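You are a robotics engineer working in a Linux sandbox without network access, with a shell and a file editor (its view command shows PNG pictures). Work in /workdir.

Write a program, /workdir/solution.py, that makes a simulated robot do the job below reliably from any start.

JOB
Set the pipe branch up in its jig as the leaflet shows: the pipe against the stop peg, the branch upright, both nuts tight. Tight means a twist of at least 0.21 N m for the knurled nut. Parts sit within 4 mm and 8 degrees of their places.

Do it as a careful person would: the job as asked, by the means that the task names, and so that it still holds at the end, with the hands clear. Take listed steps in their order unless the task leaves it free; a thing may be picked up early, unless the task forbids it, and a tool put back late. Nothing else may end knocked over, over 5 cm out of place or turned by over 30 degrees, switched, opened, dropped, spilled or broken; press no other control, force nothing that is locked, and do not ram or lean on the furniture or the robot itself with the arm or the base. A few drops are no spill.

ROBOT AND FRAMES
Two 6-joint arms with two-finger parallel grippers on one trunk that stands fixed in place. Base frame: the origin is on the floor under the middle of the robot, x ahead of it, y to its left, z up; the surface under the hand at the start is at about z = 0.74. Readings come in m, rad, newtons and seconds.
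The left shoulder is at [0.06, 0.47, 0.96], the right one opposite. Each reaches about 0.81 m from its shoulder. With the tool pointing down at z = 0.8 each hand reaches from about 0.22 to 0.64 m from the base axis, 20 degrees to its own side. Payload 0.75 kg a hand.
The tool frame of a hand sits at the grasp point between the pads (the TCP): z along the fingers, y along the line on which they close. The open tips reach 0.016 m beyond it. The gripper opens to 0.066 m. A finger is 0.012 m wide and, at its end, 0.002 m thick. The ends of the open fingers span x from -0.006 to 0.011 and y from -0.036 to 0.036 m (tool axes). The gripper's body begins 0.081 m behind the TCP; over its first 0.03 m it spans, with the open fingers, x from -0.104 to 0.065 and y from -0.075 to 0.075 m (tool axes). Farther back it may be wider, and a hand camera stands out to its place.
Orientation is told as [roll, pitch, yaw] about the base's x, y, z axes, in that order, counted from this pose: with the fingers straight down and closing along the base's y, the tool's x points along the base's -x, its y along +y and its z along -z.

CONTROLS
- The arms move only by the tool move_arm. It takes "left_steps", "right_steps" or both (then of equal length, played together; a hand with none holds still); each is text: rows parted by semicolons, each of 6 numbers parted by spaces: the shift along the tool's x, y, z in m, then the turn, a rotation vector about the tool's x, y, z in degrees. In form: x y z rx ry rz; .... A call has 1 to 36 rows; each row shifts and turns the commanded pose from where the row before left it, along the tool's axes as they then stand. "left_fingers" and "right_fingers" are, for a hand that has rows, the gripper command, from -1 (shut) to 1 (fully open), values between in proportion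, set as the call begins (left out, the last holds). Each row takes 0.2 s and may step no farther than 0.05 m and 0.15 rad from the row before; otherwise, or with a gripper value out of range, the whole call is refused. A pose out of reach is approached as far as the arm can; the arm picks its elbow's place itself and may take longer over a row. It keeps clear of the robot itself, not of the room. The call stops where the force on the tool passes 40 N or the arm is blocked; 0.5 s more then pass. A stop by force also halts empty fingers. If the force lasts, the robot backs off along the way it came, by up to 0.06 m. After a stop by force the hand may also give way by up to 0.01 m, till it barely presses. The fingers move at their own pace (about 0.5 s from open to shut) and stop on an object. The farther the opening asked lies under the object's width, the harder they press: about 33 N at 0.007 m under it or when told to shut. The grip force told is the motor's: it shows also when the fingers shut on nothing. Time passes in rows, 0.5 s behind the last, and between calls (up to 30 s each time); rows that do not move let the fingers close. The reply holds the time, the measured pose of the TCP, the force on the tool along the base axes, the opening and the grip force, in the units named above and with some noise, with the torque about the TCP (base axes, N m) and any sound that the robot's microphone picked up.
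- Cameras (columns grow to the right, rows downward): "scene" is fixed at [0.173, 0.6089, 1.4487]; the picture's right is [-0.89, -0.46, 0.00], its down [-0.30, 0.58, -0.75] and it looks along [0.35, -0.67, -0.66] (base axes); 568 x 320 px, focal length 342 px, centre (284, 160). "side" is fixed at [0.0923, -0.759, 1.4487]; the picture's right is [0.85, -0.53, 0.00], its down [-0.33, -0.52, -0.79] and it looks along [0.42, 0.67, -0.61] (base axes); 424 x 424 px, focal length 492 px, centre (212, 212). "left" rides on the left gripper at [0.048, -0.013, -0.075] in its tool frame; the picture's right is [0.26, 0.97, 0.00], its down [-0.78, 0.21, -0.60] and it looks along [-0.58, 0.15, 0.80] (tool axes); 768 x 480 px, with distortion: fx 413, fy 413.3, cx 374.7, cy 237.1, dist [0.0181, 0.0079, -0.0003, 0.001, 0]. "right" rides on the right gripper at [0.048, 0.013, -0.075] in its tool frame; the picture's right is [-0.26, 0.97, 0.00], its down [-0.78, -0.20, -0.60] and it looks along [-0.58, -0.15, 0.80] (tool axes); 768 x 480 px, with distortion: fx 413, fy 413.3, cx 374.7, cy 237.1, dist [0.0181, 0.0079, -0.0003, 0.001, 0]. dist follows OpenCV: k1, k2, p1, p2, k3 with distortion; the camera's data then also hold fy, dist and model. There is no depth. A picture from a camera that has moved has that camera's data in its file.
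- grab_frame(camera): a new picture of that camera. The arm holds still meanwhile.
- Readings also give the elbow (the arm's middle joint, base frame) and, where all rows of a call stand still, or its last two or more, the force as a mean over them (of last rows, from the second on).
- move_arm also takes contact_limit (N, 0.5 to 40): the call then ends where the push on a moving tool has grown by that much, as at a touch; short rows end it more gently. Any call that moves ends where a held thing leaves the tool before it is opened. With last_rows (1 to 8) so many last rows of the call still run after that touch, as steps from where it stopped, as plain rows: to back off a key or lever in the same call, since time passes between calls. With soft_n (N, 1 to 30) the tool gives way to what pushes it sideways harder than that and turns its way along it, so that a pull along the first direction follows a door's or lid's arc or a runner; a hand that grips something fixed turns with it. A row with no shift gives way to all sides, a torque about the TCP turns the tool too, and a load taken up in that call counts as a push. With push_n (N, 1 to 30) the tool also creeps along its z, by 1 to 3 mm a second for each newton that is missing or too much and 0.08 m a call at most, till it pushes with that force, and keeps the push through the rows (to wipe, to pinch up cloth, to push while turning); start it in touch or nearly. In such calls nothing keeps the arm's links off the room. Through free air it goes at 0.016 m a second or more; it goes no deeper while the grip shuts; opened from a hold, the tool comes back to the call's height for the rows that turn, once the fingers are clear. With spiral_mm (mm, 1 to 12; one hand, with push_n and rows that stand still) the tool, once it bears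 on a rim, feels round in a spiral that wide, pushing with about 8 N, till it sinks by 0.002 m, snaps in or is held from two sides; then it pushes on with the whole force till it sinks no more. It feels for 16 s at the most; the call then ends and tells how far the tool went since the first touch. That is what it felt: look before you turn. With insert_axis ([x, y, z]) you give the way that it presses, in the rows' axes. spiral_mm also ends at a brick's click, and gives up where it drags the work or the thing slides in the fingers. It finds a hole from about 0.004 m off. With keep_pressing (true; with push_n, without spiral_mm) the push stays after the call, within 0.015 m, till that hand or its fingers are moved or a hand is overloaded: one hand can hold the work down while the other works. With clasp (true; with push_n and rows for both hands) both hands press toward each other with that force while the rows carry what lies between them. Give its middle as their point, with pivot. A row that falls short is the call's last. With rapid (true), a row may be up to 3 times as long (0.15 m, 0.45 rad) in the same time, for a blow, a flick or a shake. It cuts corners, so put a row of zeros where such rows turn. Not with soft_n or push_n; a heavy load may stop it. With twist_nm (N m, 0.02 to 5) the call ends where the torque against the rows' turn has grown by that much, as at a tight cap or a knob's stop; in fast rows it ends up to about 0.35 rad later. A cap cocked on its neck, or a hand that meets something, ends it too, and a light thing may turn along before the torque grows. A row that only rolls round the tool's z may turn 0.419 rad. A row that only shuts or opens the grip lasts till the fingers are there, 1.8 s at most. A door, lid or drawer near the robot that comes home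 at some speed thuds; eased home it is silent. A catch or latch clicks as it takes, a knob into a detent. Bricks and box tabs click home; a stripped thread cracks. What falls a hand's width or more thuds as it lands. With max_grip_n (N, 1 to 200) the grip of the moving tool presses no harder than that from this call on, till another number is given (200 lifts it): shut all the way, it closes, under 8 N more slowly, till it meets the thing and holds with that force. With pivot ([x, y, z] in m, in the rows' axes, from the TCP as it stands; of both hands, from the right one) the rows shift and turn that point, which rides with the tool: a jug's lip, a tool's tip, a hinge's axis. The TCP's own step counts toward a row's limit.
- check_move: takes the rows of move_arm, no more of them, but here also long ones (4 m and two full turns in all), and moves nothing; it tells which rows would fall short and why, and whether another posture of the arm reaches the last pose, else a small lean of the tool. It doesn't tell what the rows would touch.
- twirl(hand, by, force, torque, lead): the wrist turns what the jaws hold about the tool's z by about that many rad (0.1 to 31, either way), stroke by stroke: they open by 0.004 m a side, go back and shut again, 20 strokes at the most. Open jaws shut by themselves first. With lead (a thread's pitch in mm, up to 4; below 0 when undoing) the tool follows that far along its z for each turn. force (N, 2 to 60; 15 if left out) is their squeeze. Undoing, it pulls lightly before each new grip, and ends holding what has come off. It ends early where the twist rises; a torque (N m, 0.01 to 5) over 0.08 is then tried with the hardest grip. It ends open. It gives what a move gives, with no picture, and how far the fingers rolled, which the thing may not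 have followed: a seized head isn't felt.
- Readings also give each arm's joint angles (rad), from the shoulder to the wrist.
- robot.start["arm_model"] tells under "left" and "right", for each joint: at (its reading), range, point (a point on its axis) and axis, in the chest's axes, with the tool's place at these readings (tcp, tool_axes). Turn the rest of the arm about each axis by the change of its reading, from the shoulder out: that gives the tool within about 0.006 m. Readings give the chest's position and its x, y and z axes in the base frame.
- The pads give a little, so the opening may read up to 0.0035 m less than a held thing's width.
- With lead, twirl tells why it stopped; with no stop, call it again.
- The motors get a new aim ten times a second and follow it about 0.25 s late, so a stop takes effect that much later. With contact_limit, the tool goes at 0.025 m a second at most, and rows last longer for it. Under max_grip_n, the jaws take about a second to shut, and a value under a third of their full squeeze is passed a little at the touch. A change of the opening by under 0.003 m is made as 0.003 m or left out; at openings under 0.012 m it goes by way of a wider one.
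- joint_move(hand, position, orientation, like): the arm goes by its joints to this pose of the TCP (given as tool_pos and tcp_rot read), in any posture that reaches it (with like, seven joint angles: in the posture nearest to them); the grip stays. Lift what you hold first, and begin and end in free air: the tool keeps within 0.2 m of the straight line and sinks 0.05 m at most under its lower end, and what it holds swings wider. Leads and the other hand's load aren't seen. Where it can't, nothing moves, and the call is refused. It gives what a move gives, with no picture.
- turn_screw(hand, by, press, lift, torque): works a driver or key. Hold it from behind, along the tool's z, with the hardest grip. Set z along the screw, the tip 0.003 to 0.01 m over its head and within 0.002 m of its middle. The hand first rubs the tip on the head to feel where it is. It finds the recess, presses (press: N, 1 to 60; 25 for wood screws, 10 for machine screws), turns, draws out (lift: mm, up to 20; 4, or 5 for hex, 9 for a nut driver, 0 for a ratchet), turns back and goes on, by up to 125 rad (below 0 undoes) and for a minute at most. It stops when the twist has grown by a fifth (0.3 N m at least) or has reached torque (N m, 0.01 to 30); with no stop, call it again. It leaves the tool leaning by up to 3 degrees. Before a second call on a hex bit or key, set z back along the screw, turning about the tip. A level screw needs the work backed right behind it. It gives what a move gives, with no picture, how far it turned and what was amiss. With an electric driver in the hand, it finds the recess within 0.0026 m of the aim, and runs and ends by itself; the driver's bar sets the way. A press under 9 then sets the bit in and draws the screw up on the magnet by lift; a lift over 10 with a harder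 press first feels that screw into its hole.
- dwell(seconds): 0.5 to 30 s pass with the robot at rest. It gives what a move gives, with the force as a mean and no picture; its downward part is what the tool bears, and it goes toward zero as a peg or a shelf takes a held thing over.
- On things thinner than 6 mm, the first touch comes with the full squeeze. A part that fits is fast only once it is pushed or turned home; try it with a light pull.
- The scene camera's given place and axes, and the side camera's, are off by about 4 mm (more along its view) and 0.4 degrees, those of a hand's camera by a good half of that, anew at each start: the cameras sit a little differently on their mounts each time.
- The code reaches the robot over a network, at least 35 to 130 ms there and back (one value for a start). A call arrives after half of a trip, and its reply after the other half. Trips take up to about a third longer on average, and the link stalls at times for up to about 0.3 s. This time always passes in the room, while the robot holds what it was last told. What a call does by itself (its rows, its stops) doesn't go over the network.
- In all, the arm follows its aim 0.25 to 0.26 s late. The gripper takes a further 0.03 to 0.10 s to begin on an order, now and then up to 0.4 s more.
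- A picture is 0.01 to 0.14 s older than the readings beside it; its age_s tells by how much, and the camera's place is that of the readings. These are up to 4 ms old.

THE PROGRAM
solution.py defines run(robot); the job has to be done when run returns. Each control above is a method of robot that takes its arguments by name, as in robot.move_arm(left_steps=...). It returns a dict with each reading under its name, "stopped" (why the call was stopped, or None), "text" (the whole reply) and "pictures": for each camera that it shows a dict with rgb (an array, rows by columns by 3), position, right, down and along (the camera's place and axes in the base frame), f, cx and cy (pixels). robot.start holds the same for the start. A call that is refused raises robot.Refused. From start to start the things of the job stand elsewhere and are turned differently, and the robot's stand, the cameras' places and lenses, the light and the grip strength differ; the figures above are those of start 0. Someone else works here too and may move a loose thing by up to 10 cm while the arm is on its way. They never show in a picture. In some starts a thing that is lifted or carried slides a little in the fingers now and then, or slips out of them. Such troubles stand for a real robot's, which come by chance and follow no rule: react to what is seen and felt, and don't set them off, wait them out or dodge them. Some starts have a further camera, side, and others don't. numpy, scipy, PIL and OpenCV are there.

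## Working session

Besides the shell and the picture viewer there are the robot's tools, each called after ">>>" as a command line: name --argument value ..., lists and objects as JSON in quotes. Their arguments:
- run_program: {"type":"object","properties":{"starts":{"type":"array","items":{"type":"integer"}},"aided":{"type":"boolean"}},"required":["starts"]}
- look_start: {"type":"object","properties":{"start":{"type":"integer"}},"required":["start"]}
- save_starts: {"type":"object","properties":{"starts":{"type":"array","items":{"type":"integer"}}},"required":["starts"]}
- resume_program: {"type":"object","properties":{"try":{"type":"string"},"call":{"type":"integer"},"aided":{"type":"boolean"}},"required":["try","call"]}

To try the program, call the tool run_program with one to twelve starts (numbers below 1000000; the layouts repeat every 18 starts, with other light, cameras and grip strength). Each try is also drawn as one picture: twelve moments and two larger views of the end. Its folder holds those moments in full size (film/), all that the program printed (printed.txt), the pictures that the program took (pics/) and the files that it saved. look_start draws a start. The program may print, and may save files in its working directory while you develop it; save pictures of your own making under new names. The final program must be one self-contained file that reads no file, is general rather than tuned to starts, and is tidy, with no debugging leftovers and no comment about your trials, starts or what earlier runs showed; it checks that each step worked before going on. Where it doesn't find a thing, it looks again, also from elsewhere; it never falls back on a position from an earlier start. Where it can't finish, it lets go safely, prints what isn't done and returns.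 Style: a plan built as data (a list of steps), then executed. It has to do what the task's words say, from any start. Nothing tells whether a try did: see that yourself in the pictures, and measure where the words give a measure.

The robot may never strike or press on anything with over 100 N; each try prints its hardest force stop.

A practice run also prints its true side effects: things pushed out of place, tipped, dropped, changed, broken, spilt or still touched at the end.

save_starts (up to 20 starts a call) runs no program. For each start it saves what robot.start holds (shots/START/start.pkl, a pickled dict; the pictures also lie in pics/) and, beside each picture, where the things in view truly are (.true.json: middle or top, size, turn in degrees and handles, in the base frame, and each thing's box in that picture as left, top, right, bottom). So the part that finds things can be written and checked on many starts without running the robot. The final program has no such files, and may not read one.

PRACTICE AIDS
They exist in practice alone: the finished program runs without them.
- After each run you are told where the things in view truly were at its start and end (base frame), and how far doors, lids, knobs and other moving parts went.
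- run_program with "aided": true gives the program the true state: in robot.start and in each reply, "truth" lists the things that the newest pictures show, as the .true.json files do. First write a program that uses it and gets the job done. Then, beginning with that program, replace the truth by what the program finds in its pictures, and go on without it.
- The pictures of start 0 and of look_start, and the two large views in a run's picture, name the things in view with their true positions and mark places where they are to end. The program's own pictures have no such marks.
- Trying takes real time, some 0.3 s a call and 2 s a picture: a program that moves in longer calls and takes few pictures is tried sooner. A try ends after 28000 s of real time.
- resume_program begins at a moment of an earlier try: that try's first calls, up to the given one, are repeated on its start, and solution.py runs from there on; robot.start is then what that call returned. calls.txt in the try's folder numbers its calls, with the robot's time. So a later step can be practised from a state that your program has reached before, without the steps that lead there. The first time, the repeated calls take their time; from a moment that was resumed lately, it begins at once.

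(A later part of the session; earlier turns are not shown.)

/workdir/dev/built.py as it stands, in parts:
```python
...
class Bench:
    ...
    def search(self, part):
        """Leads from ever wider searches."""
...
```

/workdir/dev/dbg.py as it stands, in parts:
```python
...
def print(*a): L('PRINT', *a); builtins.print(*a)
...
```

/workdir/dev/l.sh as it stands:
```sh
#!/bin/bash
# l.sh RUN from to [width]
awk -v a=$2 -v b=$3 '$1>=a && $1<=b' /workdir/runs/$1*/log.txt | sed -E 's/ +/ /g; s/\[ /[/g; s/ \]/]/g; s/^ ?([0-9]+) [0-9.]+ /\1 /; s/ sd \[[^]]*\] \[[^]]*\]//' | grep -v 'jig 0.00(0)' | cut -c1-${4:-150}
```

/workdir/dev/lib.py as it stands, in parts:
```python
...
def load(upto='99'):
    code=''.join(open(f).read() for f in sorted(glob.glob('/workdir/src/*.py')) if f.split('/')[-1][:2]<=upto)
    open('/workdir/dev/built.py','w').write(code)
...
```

```bash
cd /workdir; cat src/10_shapes.py src/50_search.py; cat dev/ov.py
```

```text
# ---------------------------------------------------------------- solids

def polygon_distance(corners, points):
    """Signed distance of plane points from a polygon, below zero inside."""
    a, side = corners, np.roll(corners, -1, 0) - corners
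    dx, dy = points[:, :1] - a[:, 0], points[:, 1:] - a[:, 1]
    t = np.clip((dx * side[:, 0] + dy * side[:, 1]) / (side ** 2).sum(1), 0, 1)
    gap = np.hypot(dx - t * side[:, 0], dy - t * side[:, 1]).min(1)
    crossed = ((dy >= 0) != (dy >= side[:, 1])) & ((dx * side[:, 1] < dy * side[:, 0]) == (side[:, 1] > 0))
    return np.where(crossed.sum(1) % 2 == 1, -gap, gap)


def line_points(a, b):
    count = int(np.linalg.norm(b - a) / MM + 0.63) + 1
    return a + np.outer((np.arange(count) + 0.5) / count, b - a), np.tile(unit(b - a), (count, 1))


def loop_points(place, radius):
    """Points and tangents of the closed curve place(angle)."""
    count = int(2 * np.pi * radius / (0.7 * MM)) + 6
    angle = np.arange(count) * 2 * np.pi / count
    return place(angle), unit(place(angle + 0.01) - place(angle - 0.01))


def ring_points(radius, z):
    return loop_points(lambda a: np.c_[radius * np.cos(a), radius * np.sin(a), z + 0 * a], radius)


class Lathe:
    """A profile of (radius, height) corners, listed anticlockwise, turned about z."""

    def __init__(self, profile, at=np.eye(4), rings=None):
        self.profile, self.at = np.array(profile, float) * MM, at
        self.rings = range(len(profile)) if rings is None else rings
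        radius, z = self.profile[:, 0].max(), self.profile[:, 1]
        self.box = np.array([[-radius, -radius, z.min()], [radius, radius, z.max()]])
        self.section = self.profile.copy()
        self.section[self.profile[:, 0] == 0, 0] = -radius

    def distance(self, p):
        return polygon_distance(self.section, np.c_[np.hypot(p[:, 0], p[:, 1]), p[:, 2]])

    def creases(self):
        return [ring_points(*self.profile[k]) for k in self.rings if self.profile[k, 0] > 0]

    def outlines(self, eye):
        out = []
        for (r0, z0), (r1, z1) in zip(self.profile, np.roll(self.profile, -1, 0)):
            if z1 - z0 < 1.9 * MM or r0 == 0:
                continue
            cosine = (r0 + (r1 - r0) * (eye[2] - z0) / (z1 - z0)) / max(np.hypot(eye[0], eye[1]), 1e-9)
            if abs(cosine) < 0.95:
                for angle in np.arctan2(eye[1], eye[0]) + np.arccos(cosine) * np.array([-1, 1]):
                    way = np.array([np.cos(angle), np.sin(angle), 0])
                    out.append(line_points(r0 * way + z0 * UP, r1 * way + z1 * UP))
        return out


class Prism:
    """A polygon in x and z, drawn out along y to both sides."""

    def __init__(self, corners, thickness, at=np.eye(4)):
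        self.corners, self.half, self.at = np.array(corners, float) * MM, thickness * MM / 2, at
        self.box = np.insert([self.corners.min(0), self.corners.max(0)], 1, [-self.half, self.half], axis=1)

    def distance(self, p):
        flat, deep = polygon_distance(self.corners, p[:, ::2]), np.abs(p[:, 1]) - self.half
        return np.minimum(np.maximum(flat, deep), 0) + np.hypot(np.maximum(flat, 0), np.maximum(deep, 0))

    def creases(self):
        near, far = (np.insert(self.corners, 1, y, axis=1) for y in (-self.half, self.half))
        pairs = ((near, np.roll(near, -1, 0)), (far, np.roll(far, -1, 0)), (near, far))
        return [line_points(a, b) for starts, ends in pairs for a, b in zip(starts, ends)]

    def outlines(self, eye):
        return []


class Hull:
    """The convex hull of some corners; only the listed pairs of them count as edges."""

    def __init__(self, corners, edges=(), at=np.eye(4)):
        self.corners, self.edges, self.at = np.array(corners, float) * MM, edges, at
        self.faces = np.unique(ConvexHull(self.corners).equations.round(7), axis=0)
        self.box = np.array([self.corners.min(0), self.corners.max(0)])

    def distance(self, p):
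        return (p @ self.faces[:, :3].T + self.faces[:, 3]).max(1)

    def creases(self):
        return [line_points(self.corners[a], self.corners[b]) for a, b in self.edges]

    def outlines(self, eye):
        return []


def at_mm(x=0.0, y=0.0, z=0.0):
    return shift(x * MM, y * MM, z * MM)


def rod(radius, low, high, at=np.eye(4), rings=None):
    return Lathe([(0, low), (radius, low), (radius, high), (0, high)], at, rings)


def brick(x0, x1, y0, y1, z0, z1):
    return Prism([(x0, z0), (x1, z0), (x1, z1), (x0, z1)], y1 - y0, at_mm(y=(y0 + y1) / 2))


class Shape:
    """Solids less their bores, with the edges by which a camera knows them, true to within the roughness."""

    def __init__(self, solids, bores=(), curves=(), roughness=0.15):
        self.solids, self.bores, self.roughness = solids, bores, roughness * MM
        self.creases = list(curves) + [(carry(s.at, p), t @ s.at[:3, :3].T)
                                       for s in (*solids, *bores) for p, t in s.creases()]
        corners = np.vstack([carry(s.at, list(product(*s.box.T))) for s in solids])
        self.box = np.array([corners.min(0), corners.max(0)])
        self.corners = np.array(list(product(*self.box.T)))
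        self.middle = self.box.mean(0)
        self.radius = np.linalg.norm(self.box[1] - self.middle)

    def bored(self, p):
        """How deep points lie in a bore."""
        depth = np.full(len(p), -np.inf)
        for bore in self.bores:
            local = carry(inverse(bore.at), p)
            near = ((local > bore.box[0] - MM) & (local < bore.box[1] + MM)).all(1)
            if near.any():
                inside = bore.box[1, 0] - np.hypot(local[near, 0], local[near, 1])
                depth[near] = np.maximum(depth[near], inside)
        return depth

    def distance(self, p):
        whole = np.min([s.distance(carry(inverse(s.at), p)) for s in self.solids], axis=0)
        return np.maximum(whole, self.bored(p))

    def lattice(self, step, margin=0.0):
        """Points on a grid through the shape's box, and their distances from the shape."""
        low, high = self.box[0] - margin, self.box[1] + margin
        axes = [np.linspace(a, b, int((b - a) / step) + 2) for a, b in zip(low, high)]
        points = np.stack(np.meshgrid(*axes), -1).reshape(-1, 3)
        return points, self.distance(points)

    @cached_property
    def skin(self):
        points, distance = self.lattice(2 * MM)
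        return points[(distance < 0.3 * MM) & (distance > -2 * MM)]

    @cached_property
    def halo(self):
        points, distance = self.lattice(4 * MM, 12 * MM)
        return points[(distance > 7 * MM) & (distance < 12 * MM)]

    def edges(self, eye):
        """Points, tangents and the number of the edge that each belongs to."""
        edges = self.creases + [(carry(s.at, p), t @ s.at[:3, :3].T) for s in self.solids
                                for p, t in s.outlines(carry(inverse(s.at), eye))]
        number = np.concatenate([np.full(len(p), k) for k, (p, _) in enumerate(edges)])
        return np.vstack([p for p, _ in edges]), np.vstack([t for _, t in edges]), number

    def hides(self, points, eye):
        """Which points the shape hides from the eye."""
        hidden = np.zeros(len(points), bool)
        share = np.r_[0.01, 0.03, np.linspace(0.06, 0.97, 12)]
        for solid in self.solids:
            back = inverse(solid.at)
            start = carry(back, points)
            way = carry(back, eye) - start + 1e-12
            low, high = (solid.box[0] - start) / way, (solid.box[1] - start) / way
            enter = np.maximum(np.minimum(low, high).max(1), 0)
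            leave = np.minimum(np.maximum(low, high).min(1), 1)
            rays = np.flatnonzero((leave > enter + 0.002) & ~hidden)
            if len(rays):
                t = enter[rays, None] + (leave - enter)[rays, None] * share
                probe = (start[rays, None] + t[..., None] * way[rays, None]).reshape(-1, 3)
                inside = solid.distance(probe) < -0.12 * MM
                if self.bores and inside.any():
                    inside[inside] = self.bored(carry(solid.at, probe[inside])) < -0.12 * MM
                hidden[rays] = inside.reshape(t.shape).any(1)
        return hidden


# ---------------------------------------------------------------- finding things by their colour

# Colours are told against the table's wood, as Picture.colours gives them.
HUES = {"wood": (0, 0), "orange": (0.56, -0.55), "red": (0.9, 0.28), "grey": (-0.16, 0.3), "brass": (0.07, -0.42),
        "blue": (-0.6, 0.74), "brown": (0.15, -0.06)}
TINTS = {"orange": ("orange", -3, 3), "red": ("red", -3, 3), "brass": ("brass", -3, 3), "blue": ("blue", -3, 3),
         "grey": ("grey", -3, 0.25), "dark": ("grey", -3, -0.2), "light": ("grey", -0.55, 3), "wood": ("wood", -3, 3)}
WORK_AREA = np.array([[-0.27, -0.54], [0.33, 0.48]])


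def wood_colour(views):
    colours = np.vstack([v.picture.colours[::4, ::4][v.picture.open_view[::4, ::4] > 0] for v in views])
    return np.median(colours[(colours[:, 0] - colours[:, 1] > 0.25) & (colours[:, 2] > 3.7)], axis=0)


def tinted(view, tint):
    """How far each pixel of a view has a tint."""
    hue, darkest, lightest = TINTS[tint]
    colours = view.picture.colours - view.arm.wood.astype(np.float32)
    near = {name: 1 / ((colours[..., 0] - a) ** 2 + (colours[..., 1] - b) ** 2 + 0.003) ** 3
            for name, (a, b) in HUES.items()}
    shade = np.clip(np.minimum(colours[..., 2] - darkest, lightest - colours[..., 2]) / 0.3 + 0.5, 0, 1)
    return near[hue] / sum(near.values()) * shade


class Stain:
    """How much of a tint a set of views shows at points of the world, but for known bodies."""

    def __init__(self, views, tint, known=(), trim=1):
        self.views, self.masks = views, []
        for view in views:
            seen = view.picture.open_view.copy()
            for shape, at in known:
                pixels = view.picture.project(carry(inverse(view.camera) @ at, shape.skin))
                if pixels.min() > -1e4:
                    outline = cv2.convexHull(np.rint(pixels).astype(np.int32))
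                    cv2.fillConvexPoly(seen, outline, 0)
                    cv2.polylines(seen, [outline], True, 0, 9)
            mask = cv2.erode(tinted(view, tint), np.ones((trim, trim), np.uint8))
            self.masks.append(np.dstack([mask * seen, seen]).astype(np.float32))

    def counts(self, points):
        """For each point, how many views show the tint there and how many show the point at all."""
        total = 0
        for view, mask in zip(self.views, self.masks):
            pixels = view.picture.project(carry(inverse(view.camera), points)).astype(np.float32)
            total = total + cv2.remap(mask, pixels, None, cv2.INTER_NEAREST)
        return total[..., 0], total[..., 1]

    def share(self, points):
        showing, seen = self.counts(points)
        return showing / (seen + 0.2)


def laid(spots, points):
    """The points as they lie at each of the spots (x, y, heading)."""
    c, s = np.cos(spots[:, 2:]), np.sin(spots[:, 2:])
    x, y, z = points.T
    return np.stack([spots[:, :1] + c * x - s * y, spots[:, 1:2] + s * x + c * y, z + 0 * c], -1)


def climb(score, spots, reach, count):
    """Takes the best spots that lie apart and improves each by trial; returns them with their scores."""
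    rng = np.random.default_rng(0)
    picked = []
    for spot in spots[np.argsort(-score(spots))[:300]]:
        if len(picked) < count and all(np.hypot(*(spot - other)[:2]) > 2.5 * reach[0] for other in picked):
            picked.append(spot)
    picked = np.array(picked)
    for width in (1, 0.7, 0.5, 0.3, 0.2):
        trials = picked[:, None] + width * np.vstack([np.zeros(3), rng.normal(size=(24, 3))]) * reach
        scores = score(trials.reshape(-1, 3)).reshape(len(picked), -1)
        picked = trials[np.arange(len(picked)), scores.argmax(1)]
    return picked, scores.max(1)


def plate_step(view):
    """The step that lays the jig's plate over the blue patch in a view, and how well it then covers it."""
    stain = Stain([view], "blue")
    top = JIG.skin[np.abs(JIG.skin[:, 2] - PLATE_TOP * MM) < 1.5 * MM]
    top = some(top, 250)

    def score(spots):
        blue, seen = stain.counts(laid(spots, top))
        return (2 * blue - seen).mean(1)

    spots = np.random.default_rng(0).uniform(-1, 1, (3000, 3)) * [0.15, 0.2, 0.25]
    spots, scores = climb(score, spots, np.array([0.012, 0.012, 0.08]), 4)
    x, y, angle = spots[scores.argmax()]
    return np.array([x, y, 0, 0, 0, angle]), scores.max()


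def table_grid(area, step):
    return np.stack(np.meshgrid(*(np.arange(a, b, step) for a, b in area.T), indexing="ij"), -1)


def likely_poses(stain, kind, rest, area, count):
    """Poses in the area at which the tint fills the part, resting like this, and ends round it."""
    inside, halo = some(carry(rest, kind.shape.skin), 60), carry(rest, kind.shape.halo)
    halo = some(halo[halo[:, 2] > inside[:, 2].min()], 60)

    def score(spots):
        return stain.share(laid(spots, inside)).mean(1) - stain.share(laid(spots, halo)).mean(1)

    middle = carry(rest, kind.shape.middle)
    cells = table_grid(area, 6 * MM)
    cells = some(cells[stain.share(np.dstack([cells, np.full(cells.shape[:2], middle[2])])) > 0.4], 500)
    if not len(cells):
        return []
    headings = np.arange(1 if lean(rest) % np.pi < 0.1 and np.ptp(kind.shape.box[:, :2], axis=0).std() < MM else 12)
    spots = np.array([(*(cell - carry(rot_z(a), middle)[:2]), a) for cell in cells for a in headings * 30 * DEG])
    spots, scores = climb(score, spots, np.array([0.005, 0.005, 0.15 * (len(headings) > 1)]), count)
    return [(value, shift(x, y) @ rot_z(angle) @ rest) for (x, y, angle), value in zip(spots, scores)]


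# ---------------------------------------------------------------- what stands on the table

MAP_AREA = np.array([[-0.33, -0.66], [0.45, 0.6]])
CELL = 3 * MM
CELLS = table_grid(MAP_AREA, CELL)


class Ground:
    """A map of how high things stand on the table."""

    def __init__(self, heights):
        self.heights, self.widened = heights.astype(np.float32), {}

    @staticmethod
    def cells(points):
        index = np.rint((points[..., :2] - MAP_AREA[0]) / CELL).astype(int)
        return tuple(np.clip(index[..., k], 0, CELLS.shape[k] - 1) for k in (0, 1))

    @classmethod
    def of_bodies(cls, bodies):
        heights = np.zeros(CELLS.shape[:2])
        for shape, at in bodies:
            points = carry(at, shape.skin)
            np.maximum.at(heights, cls.cells(points), points[:, 2])
        return cls(heights)

    @classmethod
    def of_views(cls, views, known, top=0.27):
        """Whatever is not table in any view is taken to stand there, as high as that goes on."""
        bare = Stain(views, "wood", known, trim=5)
        heights = np.zeros(CELLS.shape[:2])
        standing = np.ones(heights.shape, bool)
        for z in np.r_[np.arange(0.002, 0.06, 0.005), np.arange(0.06, top, 0.015)]:
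            if not standing.any():
                break
            points = np.c_[CELLS[standing], np.full(standing.sum(), z)]
            points = np.resize(points, (len(points) // 1000 + 1, 1000, 3))
            free, seen = (c.ravel()[:standing.sum()] for c in bare.counts(points))
            standing[standing] = (free < 0.5 + 0.1 * seen) & (seen > (0.5 if z < 0.1 else -1))
            heights[standing] = z
        return cls(cv2.medianBlur(heights.astype(np.float32), 3))

    def wider(self, margin):
        if margin not in self.widened:
            size = 2 * round(margin / CELL) + 1
            self.widened[margin] = cv2.dilate(self.heights, cv2.getStructuringElement(cv2.MORPH_ELLIPSE, (size, size)))
        return self.widened[margin]

    def plus(self, other):
        return Ground(np.maximum(self.heights, other.heights))

    def without(self, body):
        return Ground(self.heights * (Ground.of_bodies([body]).wider(12 * MM) == 0))

    def depth(self, points, margin):
        """How deep the lowest of each row of points lies in the ground, widened by a margin."""
        return (self.wider(margin)[self.cells(points)] - points[..., 2]).max(-1)
"""ov.py RUN n1 n2 ... : overlays of fits on pictures -> v/a.png ; option -z zooms on the last fit"""
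import sys,pickle,glob,cv2,numpy as np
a=sys.argv[1:];z='-z' in a;raw='-r' in a;a=[x for x in a if x[0]!='-']
d=glob.glob(f'/workdir/runs/{a[0]}*')[0];M=pickle.load(open(d+'/marks.pkl','rb'))
ims=[]
G=[int(l.split()[0]) for l in open(d+'/calls.txt') if 'grab_frame' in l]
F=sorted([f for f in glob.glob(d+'/pics/*.png') if '/000_' not in f],key=lambda f:int(f.split('/')[-1].split('_')[0]))
FILE=dict(zip(G[::-1],F[::-1]))
for n in map(int,a[1:]):
    im=cv2.imread(FILE[n]);last={}
    for m in M:
        if m[0]==n: last[m[2]]=m
    x0=y0=0;s=1.0;w,h=768,480
    if z and last:
        ms=[m for m in last.values() if len(m[5])]
        c=(ms[-1][5].min(0)+ms[-1][5].max(0))/2 if ms else np.array([384,240]);s=2.0;w,h=384,240
        x0=int(np.clip(c[0]-w/2,0,768-w));y0=int(np.clip(c[1]-h/2,0,480-h))
    im=cv2.resize(im[y0:y0+h,x0:x0+w],None,fx=s,fy=s,interpolation=cv2.INTER_CUBIC)
    im=(255*(im/255.)**.65).astype(np.uint8)
    for k,m in enumerate(last.values()):
        col=[(0,255,255),(0,255,0),(255,0,255),(255,255,0)][k%4]
        if not raw:
            for u,v in m[5]: cv2.circle(im,(int(((u-x0+.5)*s-.5)*16),int(((v-y0+.5)*s-.5)*16)),12,col,-1,cv2.LINE_AA,4)
        cv2.putText(im,f'{m[2]} {m[3]:.2f}({m[4]})',(60,16+16*k),0,.5,col,1)
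    cv2.putText(im,str(n),(3,16),0,.55,(255,255,255),1);ims.append(im)
c=1 if len(ims)==1 else 2 if len(ims)<=6 else 3
while len(ims)%c: ims.append(ims[0]*0)
o=np.vstack([np.hstack(ims[i:i+c]) for i in range(0,len(ims),c)])
if c==3: o=cv2.resize(o,None,fx=2/3,fy=2/3,interpolation=cv2.INTER_AREA)
cv2.imwrite('/workdir/v/a.png',o)
```

```bash
cd /workdir; dev/l.sh 028_start12 121 140 190; python dev/ov.py 028_start12 136 138 184 185 -z
```

```text
121 [121] jig 0.60(121) step [-1. 0.8 0.6] [0. -0.1 -0.2]
121 [119] stop peg 0.51(79) step [-1.2 0.2 -1.] [0.3 0.4 -0.] -> [7.9 258.2 -0.3] h-0.0 l0.3
121 [121] stop peg 0.52(79) step [-0. 1.3 -0.5] [0. 0.1 0.] -> [7.8 258.8 -0.2] h-0.0 l0.3
121 inspected True [7.8 258.8 -0.2] h-0.0 l0.3 | truth stop peg [8. 259. 31.] err [-0.1 -0.3 -0.2] yaw 95.0 tilt 0
121 PLAN left final c5.6 w16 [8. 258.7 51.8] tilt52 roll0 > [-0. -128.6 54.] tilt52 roll0 goal [0. -128.6 2.] h0.0 l0.0
121 PICK
122 go left [-31. 297.8 94.7] tilt52 roll0 -> [-30.5 298. 91.8] tilt52 roll0 lag [-0.9 1.9 -0.6] F [1. 0. 1.9] w 29.7 q [14.6 17.6 136.8 127.8 34. 23.5]
123 [123] jig 0.72(195) step [-1.6 -1.3 0.8] [-0.1 0.2 -0.]
123 [123] stop peg 0.52(123) step [-0.2 -1.3 -1.1] [0.2 0.2 -0.] -> [7.7 258. -0.6] h-0.0 l0.4
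124 glide to [-8.7 274.6 69.9] tilt52 roll0 -> [-9.6 275.7 66.6] tilt52 roll0 lag [4.8 -3.5 4.4] F [-2.2 1.8 1.1] w 29.7
125 [125] jig 0.73(218) step [-0.5 -0.4 1.3] [-0.2 0.1 0.]
125 [125] stop peg 0.59(144) step [0. -0. -0.4] [0.3 0.1 -0.] -> [7.7 258. -0.8] h-0.0 l0.6
126 hover 6 over [8.1 257.7 51.2] tilt52 roll0 -> [10. 256.4 57.] tilt53 roll0 lag [4.3 -2.9 3.3] F [-3.3 1.7 2.6] w 29.7 miss 1 -2 2 13 -2 -14
127 inch (-0 8 0 -1 -5 -2)>(2 11 -3 18 0 -20) [10.5 256.6 53.2] tilt52 roll-0 lag [2.8 -2.1 2.9] F [-1.3 0.7 2.4] w 29.7
128 inch (-3 0 0 -29 -9 26)>(0 2 0 -28 -8 21) [7.3 256.2 50.2] tilt52 roll0 lag [3.4 -1. 3.7] F [-1.7 0.2 1.3] w 29.7
129 inch (-4 0 0 -7 -0 4)>(-2 0 0 0 0 0) [7.8 257. 50.2] tilt52 roll0 lag [3.4 -0.2 3.6] F [-2.4 0.1 1.1] w 29.7
129 crept 0.8 -1.5
130 fingers 0 -> [7.6 257.2 50.1] tilt52 roll0 lag [3.1 -0.6 3.5] F [-1.7 0.3 1.7] w 15.0
131 glide to [7.6 257.2 90.1] tilt52 roll0 -> [7. 258.1 85.8] tilt51 roll0 lag [3.6 -0.8 18.1] F [2.9 -1.3 -4.4] w 15.0
132 [132] jig 0.73(286) step [-0.7 -1. -0.] [-0.1 0.2 0.1]
132 [132] stop peg 0.67(128) step [-0. 0.7 1.3] [0. -1.2 0.] -> [6.1 258.2 36.2] h-0.7 l0.5
132 load True [6.1 258.2 36.2] h-0.7 l0.5 | truth stop peg [6. 259. 67.] err [0. -1.1 0.2] yaw 97.0 tilt 0
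132 INSERT
132 BRING
134 go left [1.2 -129.3 100.] tilt51 roll1 -> [0.6 -127.4 98.5] tilt51 roll1 lag [1.4 -6.5 15.5] F [-3.6 6.8 1.] w 15.0 q [59.2 61. 45.7 -26.6 27. -149.9]
135 [135] jig 0.79(232) step [0.2 -2.1 -0.1] [-0.1 -0. -0.]
135 [135] stop peg 0.68(129) step [-0. 0.5 0.3] [0.4 0. -0.] -> [-2.3 -126.3 48.3] h-0.1 l1.0
135 load True [-2.3 -126.3 48.3] h-0.1 l1.0 | truth stop peg [-2. -126. 80.] err [0. -0.8 -0.7] yaw 97.0 tilt 1
136 hover 12 over [1.2 -129.4 64.8] tilt52 roll1 -> [1.9 -132.3 77.4] tilt52 roll1 lag [1.2 -5.9 15.] F [-3.6 7.2 1.4] w 15.0 miss -1 -2 6 -7 -5 7
137 [137] jig 0.79(219) step [0.2 -0.8 0.2] [-0.1 -0. 0.]
137 [137] stop peg 0.69(128) step [0.1 0.1 0.1] [0. -0.1 -0.] -> [1. -133.5 28.2] h-0.2 l1.0
137 load True [1. -133.5 28.2] h-0.2 l1.0 | truth stop peg [1. -133. 59.] err [-0.2 0. 0.2] yaw 97.0 tilt 1
138 inch (-0 8 0 -5 8 2)>(0 2 14 -42 -7 40) [2.6 -131.2 72.5] tilt52 roll1 lag [1. -4. 13.3] F [-1.9 4.6 1.3] w 15.0
139 inch (-1 3 0 20 3 -21)>(0 4 -5 25 7 -25) [1.4 -131.5 70.] tilt52 roll1 lag [1.5 -3.3 12.2] F [-1.5 3.8 0.9] w 15.0
140 inch (-1 1 0 2 3 -2)>(0 1 0 -5 2 2) [1.6 -131. 69.2] tilt52 roll1 lag [1.6 -2.8 11.2] F [-1.6 5. 0.8] w 15.0
140 crept 0.6 4.0
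140 SINKTraceback (most recent call last):
  File "/workdir/dev/ov.py", line 10, in <module>
    im=cv2.imread(FILE[n]);last={}
                  ~~~~^^^
KeyError: 136
```

```bash
cd /workdir; python dev/ov.py 028_start12 135 137 184 185 -z; dev/l.sh 028_start8 552 600 170
```

```text
552 inch (2 0 0 -4 -2 4)>(2 0 0 2 2 1) [-33.4 370. 12.7] tilt30 roll1 lag [4. -2.6 5.] F [-3.9 2.3 2.4] w 43.9
553 inch (0 0 0 -6 -3 5)>(1 2 -2 -2 2 4) [-33.1 369.8 12.4] tilt30 roll1 lag [4.6 -2.7 5.6] F [-1.2 0.7 1.4] w 43.9
553 crept 0.6 -1.4
554 fingers 0 -> [-32.5 369.4 12.6] tilt30 roll1 lag [4.3 -2.4 5.6] F [-2.3 1.8 3.4] w 28.2
555 glide to [-32.5 369.4 52.6] tilt30 roll1 -> [-33.1 368.9 51.1] tilt29 roll1 lag [4.5 -2.1 17.7] F [2.5 -1.8 -4.] w 28.2
556 [556] nut 0.71(216) step [-1.2 -0.8 -0.2] [-0.7 0.5 -0.] -> [-34.2 369.1 39.4] h0.1 l1.4| truth knurled nut [-32. 370. 46.] err [-2. -0.9 1.4] yaw 43.0 tilt 1
556 load True [-34.2 369.1 39.4] h0.1 l1.4 | truth knurled nut [-32. 370. 46.] err [-2. -0.9 1.4] yaw 43.0 tilt 1
556 INSERT
556 BRING
557 go left [36.9 60. 153.] tilt31 roll0 -> [34.2 59.7 152.6] tilt30 roll0 lag [2.2 -3.5 11.2] F [-6.8 7.7 -0.9] w 28.2 q [46.5 53.6 39.3 -22.8 68. 49.5]
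558 [558] jig 0.59(119) step [-0.3 0. 0.1] [-0. 0. -0.1]
558 [558] nut 0.72(216) step [-0.2 -0.2 0.1] [-0.3 0.2 -0.] -> [34.1 60. 141.3] h-29.9 l0.4| truth knurled nut [36. 60. 149.] err [-1.8 -0. 0.3] yaw 13.0 tilt 1
558 load True [34.1 60. 141.3] h-29.9 l0.4 | truth knurled nut [36. 60. 149.] err [-1.8 -0. 0.3] yaw 13.0 tilt 1
559 hover 12 over [37. 60. 117.9] tilt31 roll0 -> [36.7 57.9 129.6] tilt31 roll-1 lag [1.8 -1.1 7.9] F [2.4 -2.5 0.8] w 28.2 miss -2 2 -3 -4 -0 0
560 [560] jig 0.60(143) step [-0.5 0.2 -0.1] [-0.1 -0. -0.]
560 [560] nut 0.68(217) step [-0.1 -0.1 0.1] [-0.2 0.1 -0.] -> [36.6 58.3 117.] h-30.0 l1.0| truth knurled nut [38. 59. 124.] err [-1.4 -0.6 1.] yaw 13.0 tilt 2
560 load True [36.6 58.3 117.] h-30.0 l1.0 | truth knurled nut [38. 59. 124.] err [-1.4 -0.6 1.] yaw 13.0 tilt 2
561 inch (0 9 0 -4 -1 0)>(1 14 1 -2 1 1) [36.1 59.6 119.3] tilt31 roll0 lag [3.5 -2.4 12.] F [-7.2 7.6 -0.2] w 28.2
562 inch (-1 0 0 -3 -3 -0)>(0 4 -7 -5 2 2) [37.3 59.7 119.5] tilt31 roll0 lag [2.9 -1.5 11.3] F [-1. 0.5 0.4] w 28.2
562 crept 0.2 1.7
562 SINK
563 inch (0 3 0 0 0 0)>(0 0 0 -2 -5 1) [38. 59. 120.] tilt31 roll0 lag [2. -0.5 9.5] F [-3.2 2. 1.2] w 28.2
564 inch (0 3 0 0 4 1)>(0 2 -2 2 0 -5) [37.9 58.7 119.2] tilt31 roll0 lag [1.6 0.3 7.6] F [-3.6 2.7 1.9] w 28.2
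565 inch (-0 3 0 1 5 -0)>(1 0 4 -5 -2 2) [37.7 59.1 118.3] tilt31 roll0 lag [0.8 1.3 5.4] F [0.6 -1.9 8.9] w 28.2
566 inch (-0 0 0 1 5 -1)>(0 -2 0 0 0 -4) [37.8 58.9 119.5] tilt31 roll0 lag [0.3 2.1 5.] F [1. -2.8 6.1] w 28.2
567 inch (-0 0 0 1 5 0)>(0 0 -2 0 4 4) [37.7 59.3 120.] tilt31 roll0 lag [-0.1 2.6 4.6] F [-0.8 0.3 4.8] w 28.2
568 inch (0 3 0 0 0 0)>(0 0 -2 3 7 2) [36.9 59.9 120.1] tilt31 roll0 lag [0.5 2. 2.6] F [-0.3 -1.3 5.] w 28.2
569 inch (0 3 0 0 0 0)>(2 -2 7 -5 -6 3) [36.4 59.4 119.6] tilt31 roll1 lag [0.2 2.1 0.7] F [3.7 -6.5 12.3] w 28.2
570 inch (-2 0 0 0 -2 -0)>(0 0 0 -2 0 0) [36.6 59.6 119.7] tilt31 roll1 lag [1. 2.5 0.9] F [3.6 -7.2 10.7] w 28.2
571 inch (-1 0 0 -0 -2 0)>(0 0 0 0 0 0) [36.6 59.6 119.7] tilt31 roll1 lag [1.6 2.7 1.] F [-0.7 0.2 7.7] w 28.2
572 inch (-1 0 0 -0 -2 0)>(-2 0 0 2 0 -2) [37.2 60.4 119.6] tilt31 roll1 lag [2.2 2.9 1.1] F [-4.5 3.2 8.5] w 28.2
573 inch (-3 -0 0 1 0 -3)>(0 0 2 0 -1 0) [37. 60.5 118.9] tilt31 roll1 lag [3. 4.1 1.1] F [3.1 -7. 10.2] w 28.2
574 inch (2 -1 0 0 7 1)>(0 0 -2 0 3 -3) [37. 60.8 119.4] tilt31 roll1 lag [1.9 3.7 1.] F [-2. 0.2 6.7] w 28.2
575 inch (3 0 0 -1 1 3)>(0 0 -3 3 9 0) [36.1 61.5 119.8] tilt31 roll1 lag [1.2 1.8 1.] F [-5.6 5.9 4.5] w 28.2
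576 inch (0 3 0 0 0 0)>(0 0 0 0 0 0) [36.1 61.5 119.8] tilt31 roll1 lag [1. 2.1 -0.8] F [-3.6 3.4 6.2] w 28.2
577 inch (2 1 0 -2 -6 3)>(0 4 -7 0 5 -2) [36.4 61.5 119.4] tilt31 roll1 lag [1.1 0.6 -0.9] F [-8.5 6.5 6.3] w 28.2
578 inch (-1 1 0 -1 -9 -0)>(-1 5 -7 4 -3 -3) [37.3 60.3 118.6] tilt31 roll1 lag [1.3 1.1 -0.9] F [-8.8 8.2 6.7] w 28.2
579 inch (-3 0 0 1 -4 -3)>(0 -7 15 -9 -21 3) [38.8 59.6 119.6] tilt32 roll0 lag [1.8 2.5 -0.7] F [0. -3.9 12.9] w 28.2
580 inch (-3 -1 0 2 6 -4)>(0 -2 2 0 -2 -2) [38.8 59.4 120.3] tilt32 roll0 lag [2.1 4.5 -0.9] F [4.8 -6.9 11.1] w 28.2
581 inch (1 -1 0 2 12 -1)>(0 2 -3 5 12 2) [37.3 60.6 119.] tilt31 roll1 lag [1.4 4.3 -0.9] F [-2.9 2.4 7.3] w 28.2
582 inch (4 -1 0 -0 7 3)>(-2 -2 0 0 4 0) [37.8 62.2 120.] tilt31 roll1 lag [-0.7 3.3 -1.] F [0.5 -1.7 8.2] w 28.2
583 inch (4 1 0 -2 -4 5)>(2 0 0 0 1 2) [36.9 61.3 120.] tilt31 roll1 lag [-1.1 0.5 -0.9] F [-0.8 0.6 6.3] w 28.2
584 inch (0 1 0 -2 -13 2)>(0 2 -2 0 4 0) [36.6 61.9 119.2] tilt31 roll1 lag [0.5 -1.7 -0.9] F [-6.7 7.6 6.2] w 28.2
585 inch (-4 1 0 -0 -11 -2)>(0 2 -4 -1 -5 2) [37.8 60.6 119.7] tilt31 roll1 lag [1.9 -0.7 -0.8] F [-5.7 2.4 6.9] w 28.2
586 inch (-5 -0 0 2 1 -5)>(-2 0 0 1 -4 -6) [38.9 60.8 119.9] tilt31 roll1 lag [3.1 1.9 -0.8] F [-5.6 3.2 8.8] w 28.2
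587 inch (-2 -2 0 3 13 -4)>(0 0 0 2 -2 0) [38.8 60.3 119.8] tilt31 roll0 lag [1.5 4.7 -0.7] F [-2.3 -0.2 8.6] w 28.2
588 inch (3 -1 0 1 15 1)>(0 0 0 2 16 -1) [36.9 62.8 118.7] tilt31 roll1 lag [0.4 2.9 -0.9] F [-4.2 4.3 5.4] w 28.2
589 inch (0 3 0 0 0 0)>(0 0 0 -2 0 3) [37.2 63. 118.9] tilt31 roll1 lag [0.2 3. -2.9] F [-0.4 -0.7 8.5] w 28.2
590 inch (6 -0 0 -2 3 6)>(0 -2 2 -5 0 5) [37.6 63.7 119.8] tilt31 roll1 lag [-2.2 0.8 -2.9] F [5.6 -7.2 10.2] w 28.2
591 inch (3 1 0 -3 -12 5)>(2 0 0 0 0 0) [36.8 62.7 119.8] tilt31 roll1 lag [-2. -2.3 -2.9] F [0.5 0.9 8.9] w 28.2
592 inch (-2 2 0 -2 -18 0)>(0 2 -2 -2 -3 -1) [37.6 62.2 119.6] tilt31 roll1 lag [0.4 -2.8 -2.7] F [-8.7 8.2 8.5] w 28.2
593 inch (-6 1 0 1 -8 -5)>(-2 7 -10 4 -14 -6) [40.4 59.3 119.3] tilt32 roll0 lag [0.9 1.6 -2.6] F [-1.6 -1.4 12.] w 28.2
594 inch (-5 -1 0 4 9 -7)>(-2 -4 7 0 -6 0) [41. 60.1 119.6] tilt32 roll0 lag [1.6 5.2 -2.6] F [3.9 -5.4 11.6] w 28.2
595 inch (1 -2 0 3 20 -2)>(0 -2 2 0 0 0) [40.9 60.3 120.2] tilt32 roll0 lag [-0.6 6.8 -2.4] F [6.7 -8.9 10.2] w 28.2
596 inch (6 -1 0 -0 14 5)>(2 -1 1 -2 20 4) [38.1 63. 119.5] tilt31 roll1 lag [-2.7 3.1 -2.5] F [3.8 -4.4 10.7] w 28.2
597 inch (7 1 0 -3 -5 8)>(2 0 -1 -2 10 5) [36.6 63.8 119.4] tilt31 roll1 lag [-3.4 -1.3 -2.5] F [2.3 -3.4 12.2] w 28.2
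597 SUNK [-0.5 3.9 11.3] Fz 12.2
598 [598] jig 0.67(121) step [-0.6 -0.1 0.1] [-0.1 -0. -0.1]
598 [598] nut 0.73(217) step [-0. 0. 0.1] [-0.2 0.3 0.] -> [36.8 64.6 107.8] h-29.1 l1.0| truth knurled nut [38. 65. 115.] err [-1.2 -0.5 0.8] yaw 14.0 tilt 1
598 load True [36.8 64.6 107.8] h-29.1 l1.0 | truth knurled nut [38. 65. 115.] err [-1.2 -0.5 0.8] yaw 14.0 tilt 1
599 glide to [37.8 64.5 138.8] tilt31 roll1 -> [36.9 62.5 143.2] tilt31 roll1 lag [2.6 -3.3 36.9] F [-1.2 1.3 -3.7] w 28.2
599 BRING
600 go left [37.1 60. 152.8] tilt31 roll0 -> [36.3 59.4 154.9] tilt31 roll0 lag [1.3 -3.2 34.6] F [8.1 -8.2 0.] w 28.2 q [46.6 53.1 40.1 -23.6 67. 50.]
```

View /workdir/v/a.png

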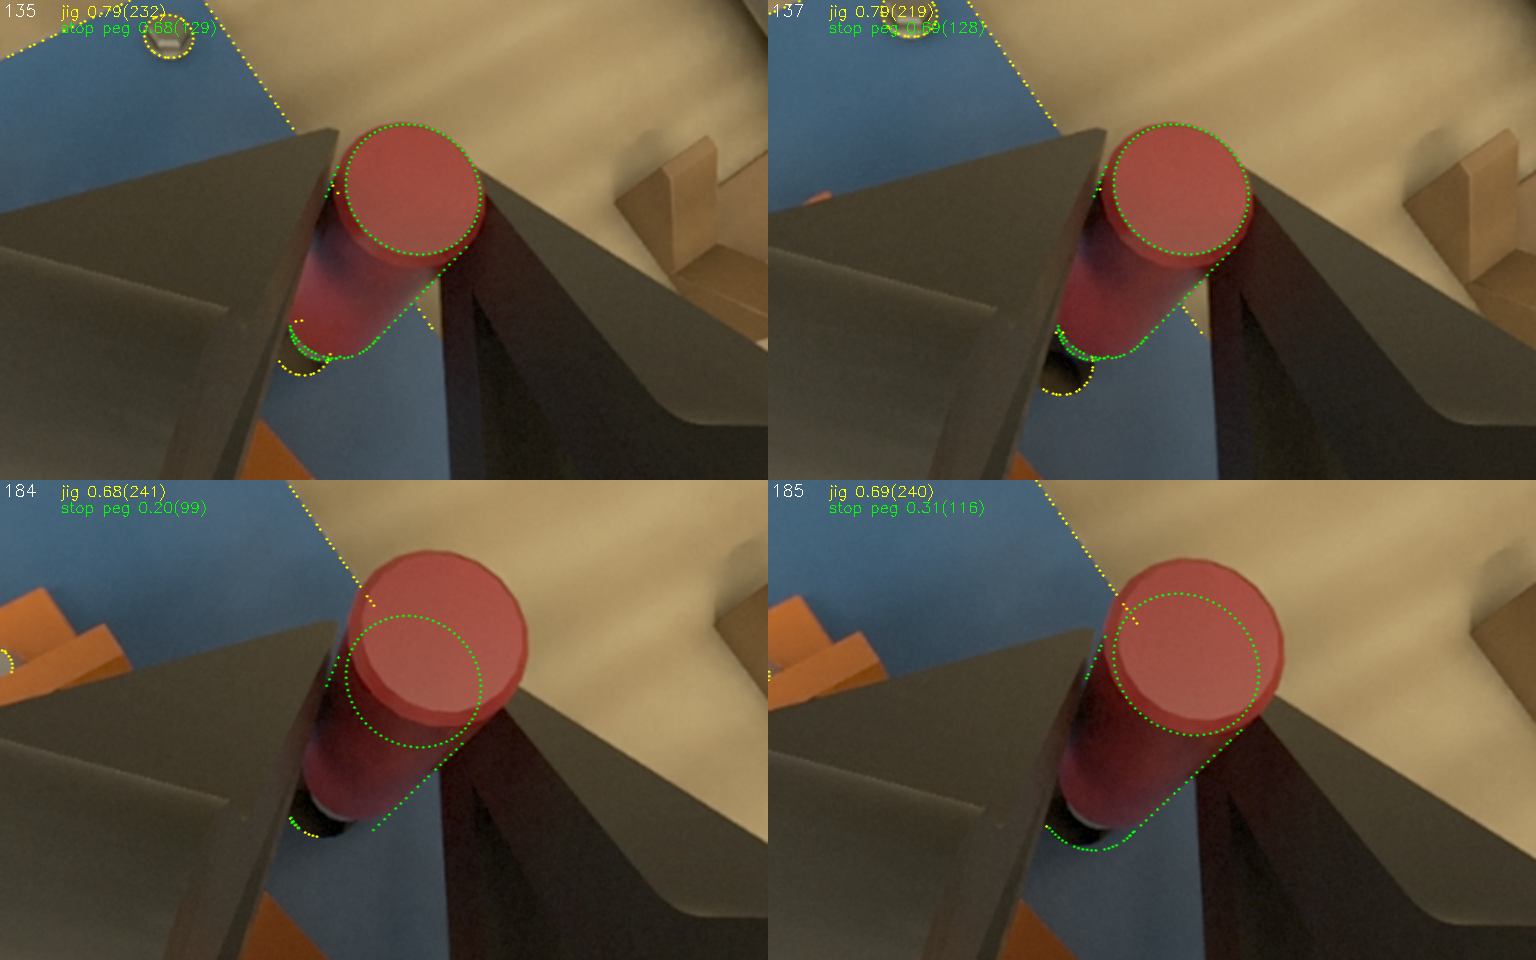

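```bash
cd /workdir; cat > dev/st.py <<'EOF'
"""st.py RUNGLOB.. : in-hand error along/ across the line of sight near the jig, and sink stats"""
import sys,glob,re,pickle,numpy as np,collections
np.set_printoptions(precision=2,suppress=True,linewidth=200)
E=collections.defaultdict(list);S=collections.defaultdict(list)
for g in sys.argv[1:]:
  for d in sorted(glob.glob(f'/workdir/runs/{g}*')):
    try: M=pickle.load(open(d+'/marks.pkl','rb'))
    except Exception: continue
    by={}
    for m in M: by[m[0]]=m
    step=None;ins=False
    for l in open(d+'/log.txt'):
        w=l.split()
        if 'STEP' in l: step=re.search(r'STEP \d+ (?:right |left )?(.*) \(',l).group(1)
        if w[-1]=='INSERT': ins=True
        if w[-1] in('LET_GO','FREE_HAND'): ins=False
        if w[-1]=='SINK': n0=int(w[0])
        if 'SUNK' in l and ins:
            v=[float(x) for x in re.search(r'SUNK \[(.*?)\]',l).group(1).split()]
            S[step].append(f'{d[-2:].strip("t")}:{int(w[0])-n0}{"x" if v[2]>3 else ""}')
        if 'load True' in l and 'err' in l and ins:
            n=int(w[0]);m=by.get(n)
            if m is None: continue
            e=np.array([float(x) for x in re.search(r'err \[(.*?)\]',l).group(1).split()])
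            if np.abs(e).max()>5: continue
            cam=m[7];los=cam[:3,:3]@m[6][:3,3];los/=np.linalg.norm(los)
            E[step].append((d[-2:].strip('t'),m[1][0],e@los,*e,*los))
for k,v in E.items():
    a=np.array([x[2:] for x in v]);print(k,len(v),'los %.2f+-%.2f'%(a[:,0].mean(),a[:,0].std()),'xyz',a[:,1:4].mean(0),a[:,1:4].std(0))
    g=collections.defaultdict(list)
    for x in v: g[x[0]+x[1]].append(x[2:])
    print('    ',' '.join(f'{kk}:{np.mean(vv,0)[0]:.1f}/{np.hypot(*np.mean(vv,0)[1:3]):.1f}' for kk,vv in g.items()))
    print('     sinks',' '.join(S[k]))
EOF
python dev/st.py 028; grep -h "fingers 0 " runs/028*/log.txt | awk '{print $NF}' | sort -n | uniq -c | tr '\n' ';'
```

```text
      5 0.0;      3 14.8;      5 14.9;      3 15.0;      1 19.9;      1 20.0;      2 20.1;      2 21.2;      3 21.3;      3 21.4;      6 21.5;      5 23.6;      2 23.7;      3 28.2;      1 28.3;      1 28.5;      3 28.8;      2 28.9;      2 29.0;      3 32.8;      2 33.0;      1 33.1;      1 33.2;     12 33.3;      1 42.2;      2 42.4;      1 42.8;      4 42.9;      1 43.0;      1 51.5;      6 51.6;      3 51.7;      1 55.6;      1 55.7;      1 57.6;Traceback (most recent call last):
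  File "/workdir/dev/st.py", line 15, in <module>
    if w[-1]=='INSERT': ins=True
       ~^^^^
IndexError: list index out of range
```

```bash
cd /workdir; sed -i "s/        w=l.split()/        w=l.split() or ['']/" dev/st.py; python dev/st.py 028
```

```text
vee block 42 los 0.15+-0.36 xyz [ 0.03 -0.02 -0.08] [0.29 0.33 0.36]
     0r:0.3/0.2 0l:0.3/0.3 12r:0.1/0.0 12l:0.3/0.5 15r:-0.1/0.1 2r:0.2/0.3 2l:0.1/0.2 4r:-0.3/0.2 4l:0.5/0.5 7r:0.2/0.0 7l:0.2/0.2 8r:0.1/0.3 8l:0.4/0.4
     sinks 0:8 0:9 12:8 12:6 15:8 15:11 2:7 2:8 4:6 4:10 7:8 7:9 8:10 8:8
stop peg 20 los 0.55+-0.36 xyz [ 0.13  0.19 -0.45] [0.43 0.37 0.34]
     0r:0.5/0.1 12l:0.3/0.4 15r:0.3/0.4 2r:1.0/0.5 4l:0.5/0.8 7r:0.6/0.4 8r:0.5/0.4
     sinks 0:9 12:43 15:8 2:8 4:9 7:12 8:8
pipe 18 los -0.35+-0.33 xyz [0.16 0.22 0.2 ] [0.27 0.67 0.32]
     0r:-0.5/0.8 15r:-0.8/0.8 2r:-0.2/0.6 4r:-0.3/0.0 7r:-0.2/0.5 8r:-0.1/1.1
     sinks 0:2 15:3 2:6 4:9 7:5 8:6
saddle 42 los 0.06+-0.38 xyz [ 0.15 -0.12 -0.04] [0.34 0.4  0.38]
     0r:0.1/0.1 15r:-0.1/0.2 2r:-0.0/0.1 2l:0.5/0.5 4l:0.2/0.4 7l:0.2/0.5 8l:0.4/0.3
     sinks 0:3 2:6 4:3 7:3 8:5
strap 30 los 0.80+-0.48 xyz [ 0.55  0.03 -0.5 ] [0.59 0.44 0.61]
     0r:0.5/0.5 2r:1.2/0.3 2l:1.0/0.9 4r:1.2/1.4 4l:0.8/0.8 7r:0.4/0.2 8r:0.9/0.8 8l:1.1/0.9
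     sinks 0:10 0:22 2:14 2:11 4:17 4:11 7:12 7:11 8:14 8:12
nut 45 los -1.41+-0.44 xyz [-0.89 -0.48  0.65] [0.61 0.73 0.35]
     0r:-1.3/1.3 0l:-1.6/1.5 2r:-1.9/1.6 2l:-1.1/1.2 7r:-1.0/0.5 7l:-1.1/1.1 8r:-0.8/0.9 8l:-1.6/1.4
     sinks 0:5 0:11 2:35x 2:34x 2:30 2:24 7:7 7:34x 7:30x 7:31 8:24 8:35x 8:34x 8:36x 8:23
branch pipe 9 los -0.21+-0.36 xyz [-0.19  0.19 -0.  ] [0.44 0.39 0.29]
     0l:-0.0/0.2 2l:-0.2/0.7 7r:-0.4/0.5
     sinks 0:10 2:7 7:7
flange 9 los 0.53+-0.33 xyz [ 0.34 -0.21 -0.31] [0.33 0.32 0.36]
     0l:0.4/0.5 2l:0.3/0.2 7l:0.9/0.7
     sinks 0:11 2:9 7:11
```

```bash
cd /workdir; cat dev/t7.py | head -60; cat dev/mk.py; ls runs/028_start8 runs/028_start8/pics | head -30; python dev/ov.py 028_start8 558 560 -z
```

```text
from shapefit import *
def nut(p,a): return Shape([Lathe([(p['b'],0),(p['c'],0),(p['c'],p['h']),(p['r'],p['h']),(p['r'],16-p['k']),(p['t'],16),(p['b'],16)],rings=[0,1,2,3,5,6])],roughness=.3)
def saddle(p,a):
    profile=[(7.9,0),(17,0),(17,p['H']-p['k']),(p['o'],p['H']),(p['c'],p['H']),(p['b'],p['H']-p['d']),(p['b'],16.5),(7.9,16.5)]
    mouth=rod(PIPE_RADIUS-0.2,-20,20,at_mm(z=p['ax'])@rot_y(np.pi/2),rings=[])
    return Shape([Lathe(profile,rings=[3,4,5])],[mouth],[cut_curve(17,p['ax'])])
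def branch(p,a): return Shape([Lathe([(p['b'],0),(p['e'],0),(p['r'],p['k']),(p['r'],60-p['k2']),(p['e2'],60),(p['b'],60)],rings=[0,2,3,4,5])])
def peg(p,a): return Shape([Lathe([(0,0),(p['e'],0),(p['s'],p['k']),(p['s'],p['h']),(p['r'],p['h']),(p['r'],62-p['k2']),(p['e2'],62),(0,62)],rings=[1,2,4,6])])
def strap(p,a): return Shape([brick(-45.5,45.5,-p['w'],p['w'],0,p['h'])],[rod(p['r1'],0,p['h'],at_mm(p['x1'])),rod(p['r2'],0,p['h'],at_mm(p['x2']))])
def vee(p,a):
    half=[(46,0),(46,p['a']),(p['b'],p['a']),(p['b'],p['h']),(p['c'],p['h'])]
    return Shape([Prism(half+[(0,p['d'])]+[(-x,z) for x,z in half[::-1]],p['t'])],[rod(p['r'],0,p['a'],at_mm(x)) for x in(-p['x'],p['x'])])
def flange(p,a):
    profile=[(p['b'],0),(p['c'],0),(p['c'],p['h']),(29,p['h']),(29,18-p['k']),(p['t'],18),(p['i'],18),(p['i'],12),(p['b'],12)]
    return Shape([Lathe(profile,rings=[0,1,2,3,5,6,7])],[rod(p['r'],p['h'],18,rot_z(a*DEG)@at_mm(p['x'])) for a in(45,135,225,315)])
K={'nut':(nut,dict(b=4.3,c=8,h=5.4,r=14.8,k=.8,t=14.1),'b c h t'),
 'saddle':(saddle,dict(H=29.6,k=.3,o=16.7,c=12.2,b=10.9,d=1.3,ax=-12.4),'H o c b d'),
 'branch pipe':(branch,dict(b=7.8,e=9.4,r=10.5,k=1.3,k2=1.3,e2=9.4),'b r k2 e2'),
 'stop peg':(peg,dict(e=4.2,s=5.6,k=1.6,h=14,r=8,k2=.9,e2=7.1),'e s k h r e2'),
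 'strap':(strap,dict(w=11,h=9.8,r1=4.55,x1=2.5,r2=3.5,x2=34.5),'w h r1 x1 r2 x2'),
 'vee block':(vee,dict(a=9.7,b=26,h=34,c=22,d=11.9,t=24,r=4.3,x=36),'a b h c d t r x'),
 'flange':(flange,dict(b=10.9,c=16,h=8,k=.5,t=28.5,i=7.8,r=2.75,x=22.4),'h t i r x')}
for name in sys.argv[2:]:
    b,par,free=K[name]
    ms=[x for x in runmarks(sys.argv[1],name) if x[1][3]>.3 and x[1][4]>100]
    ms=ms[::1+len(ms)//30]
    obs=[dict(pic=markpic(m,f),group=i,guess=m[6]) for i,(r,m,f) in enumerate(ms)]
    print(name,len(obs),'old',np.percentile([m[3] for r,m,f in ms],[0,10,50,90]))
    shapefit(b,par,free.split(),obs,cov(1,2),iters=8)
#!/usr/bin/env python
"""mk.py [extra files or NAME=VALUE ...]: builds solution.py from src plus extra dev files / settings"""
import sys,glob
code=''.join(open(f).read() for f in sorted(glob.glob('/workdir/src/*.py')))
for f in sys.argv[1:]: code+='\n\n'+(f if '=' in f else open(f).read())+'\n'
open('/workdir/solution.py','w').write(code)
compile(code,'solution.py','exec')
print(len(code.splitlines()),'lines')
runs/028_start8:
calls.txt
film
film.png
leads.pkl
log.txt
marks.pkl
pics
printed.txt
solution.py
state0.pkl
state1.pkl
state2.pkl
state3.pkl
state4.pkl
state5.pkl
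state6.pkl
state7.pkl
state8.pkl

runs/028_start8/pics:
000_left.json
000_left.png
000_right.json
000_right.png
000_scene.json
000_scene.png
000_side.json
000_side.png
008_right.json
```

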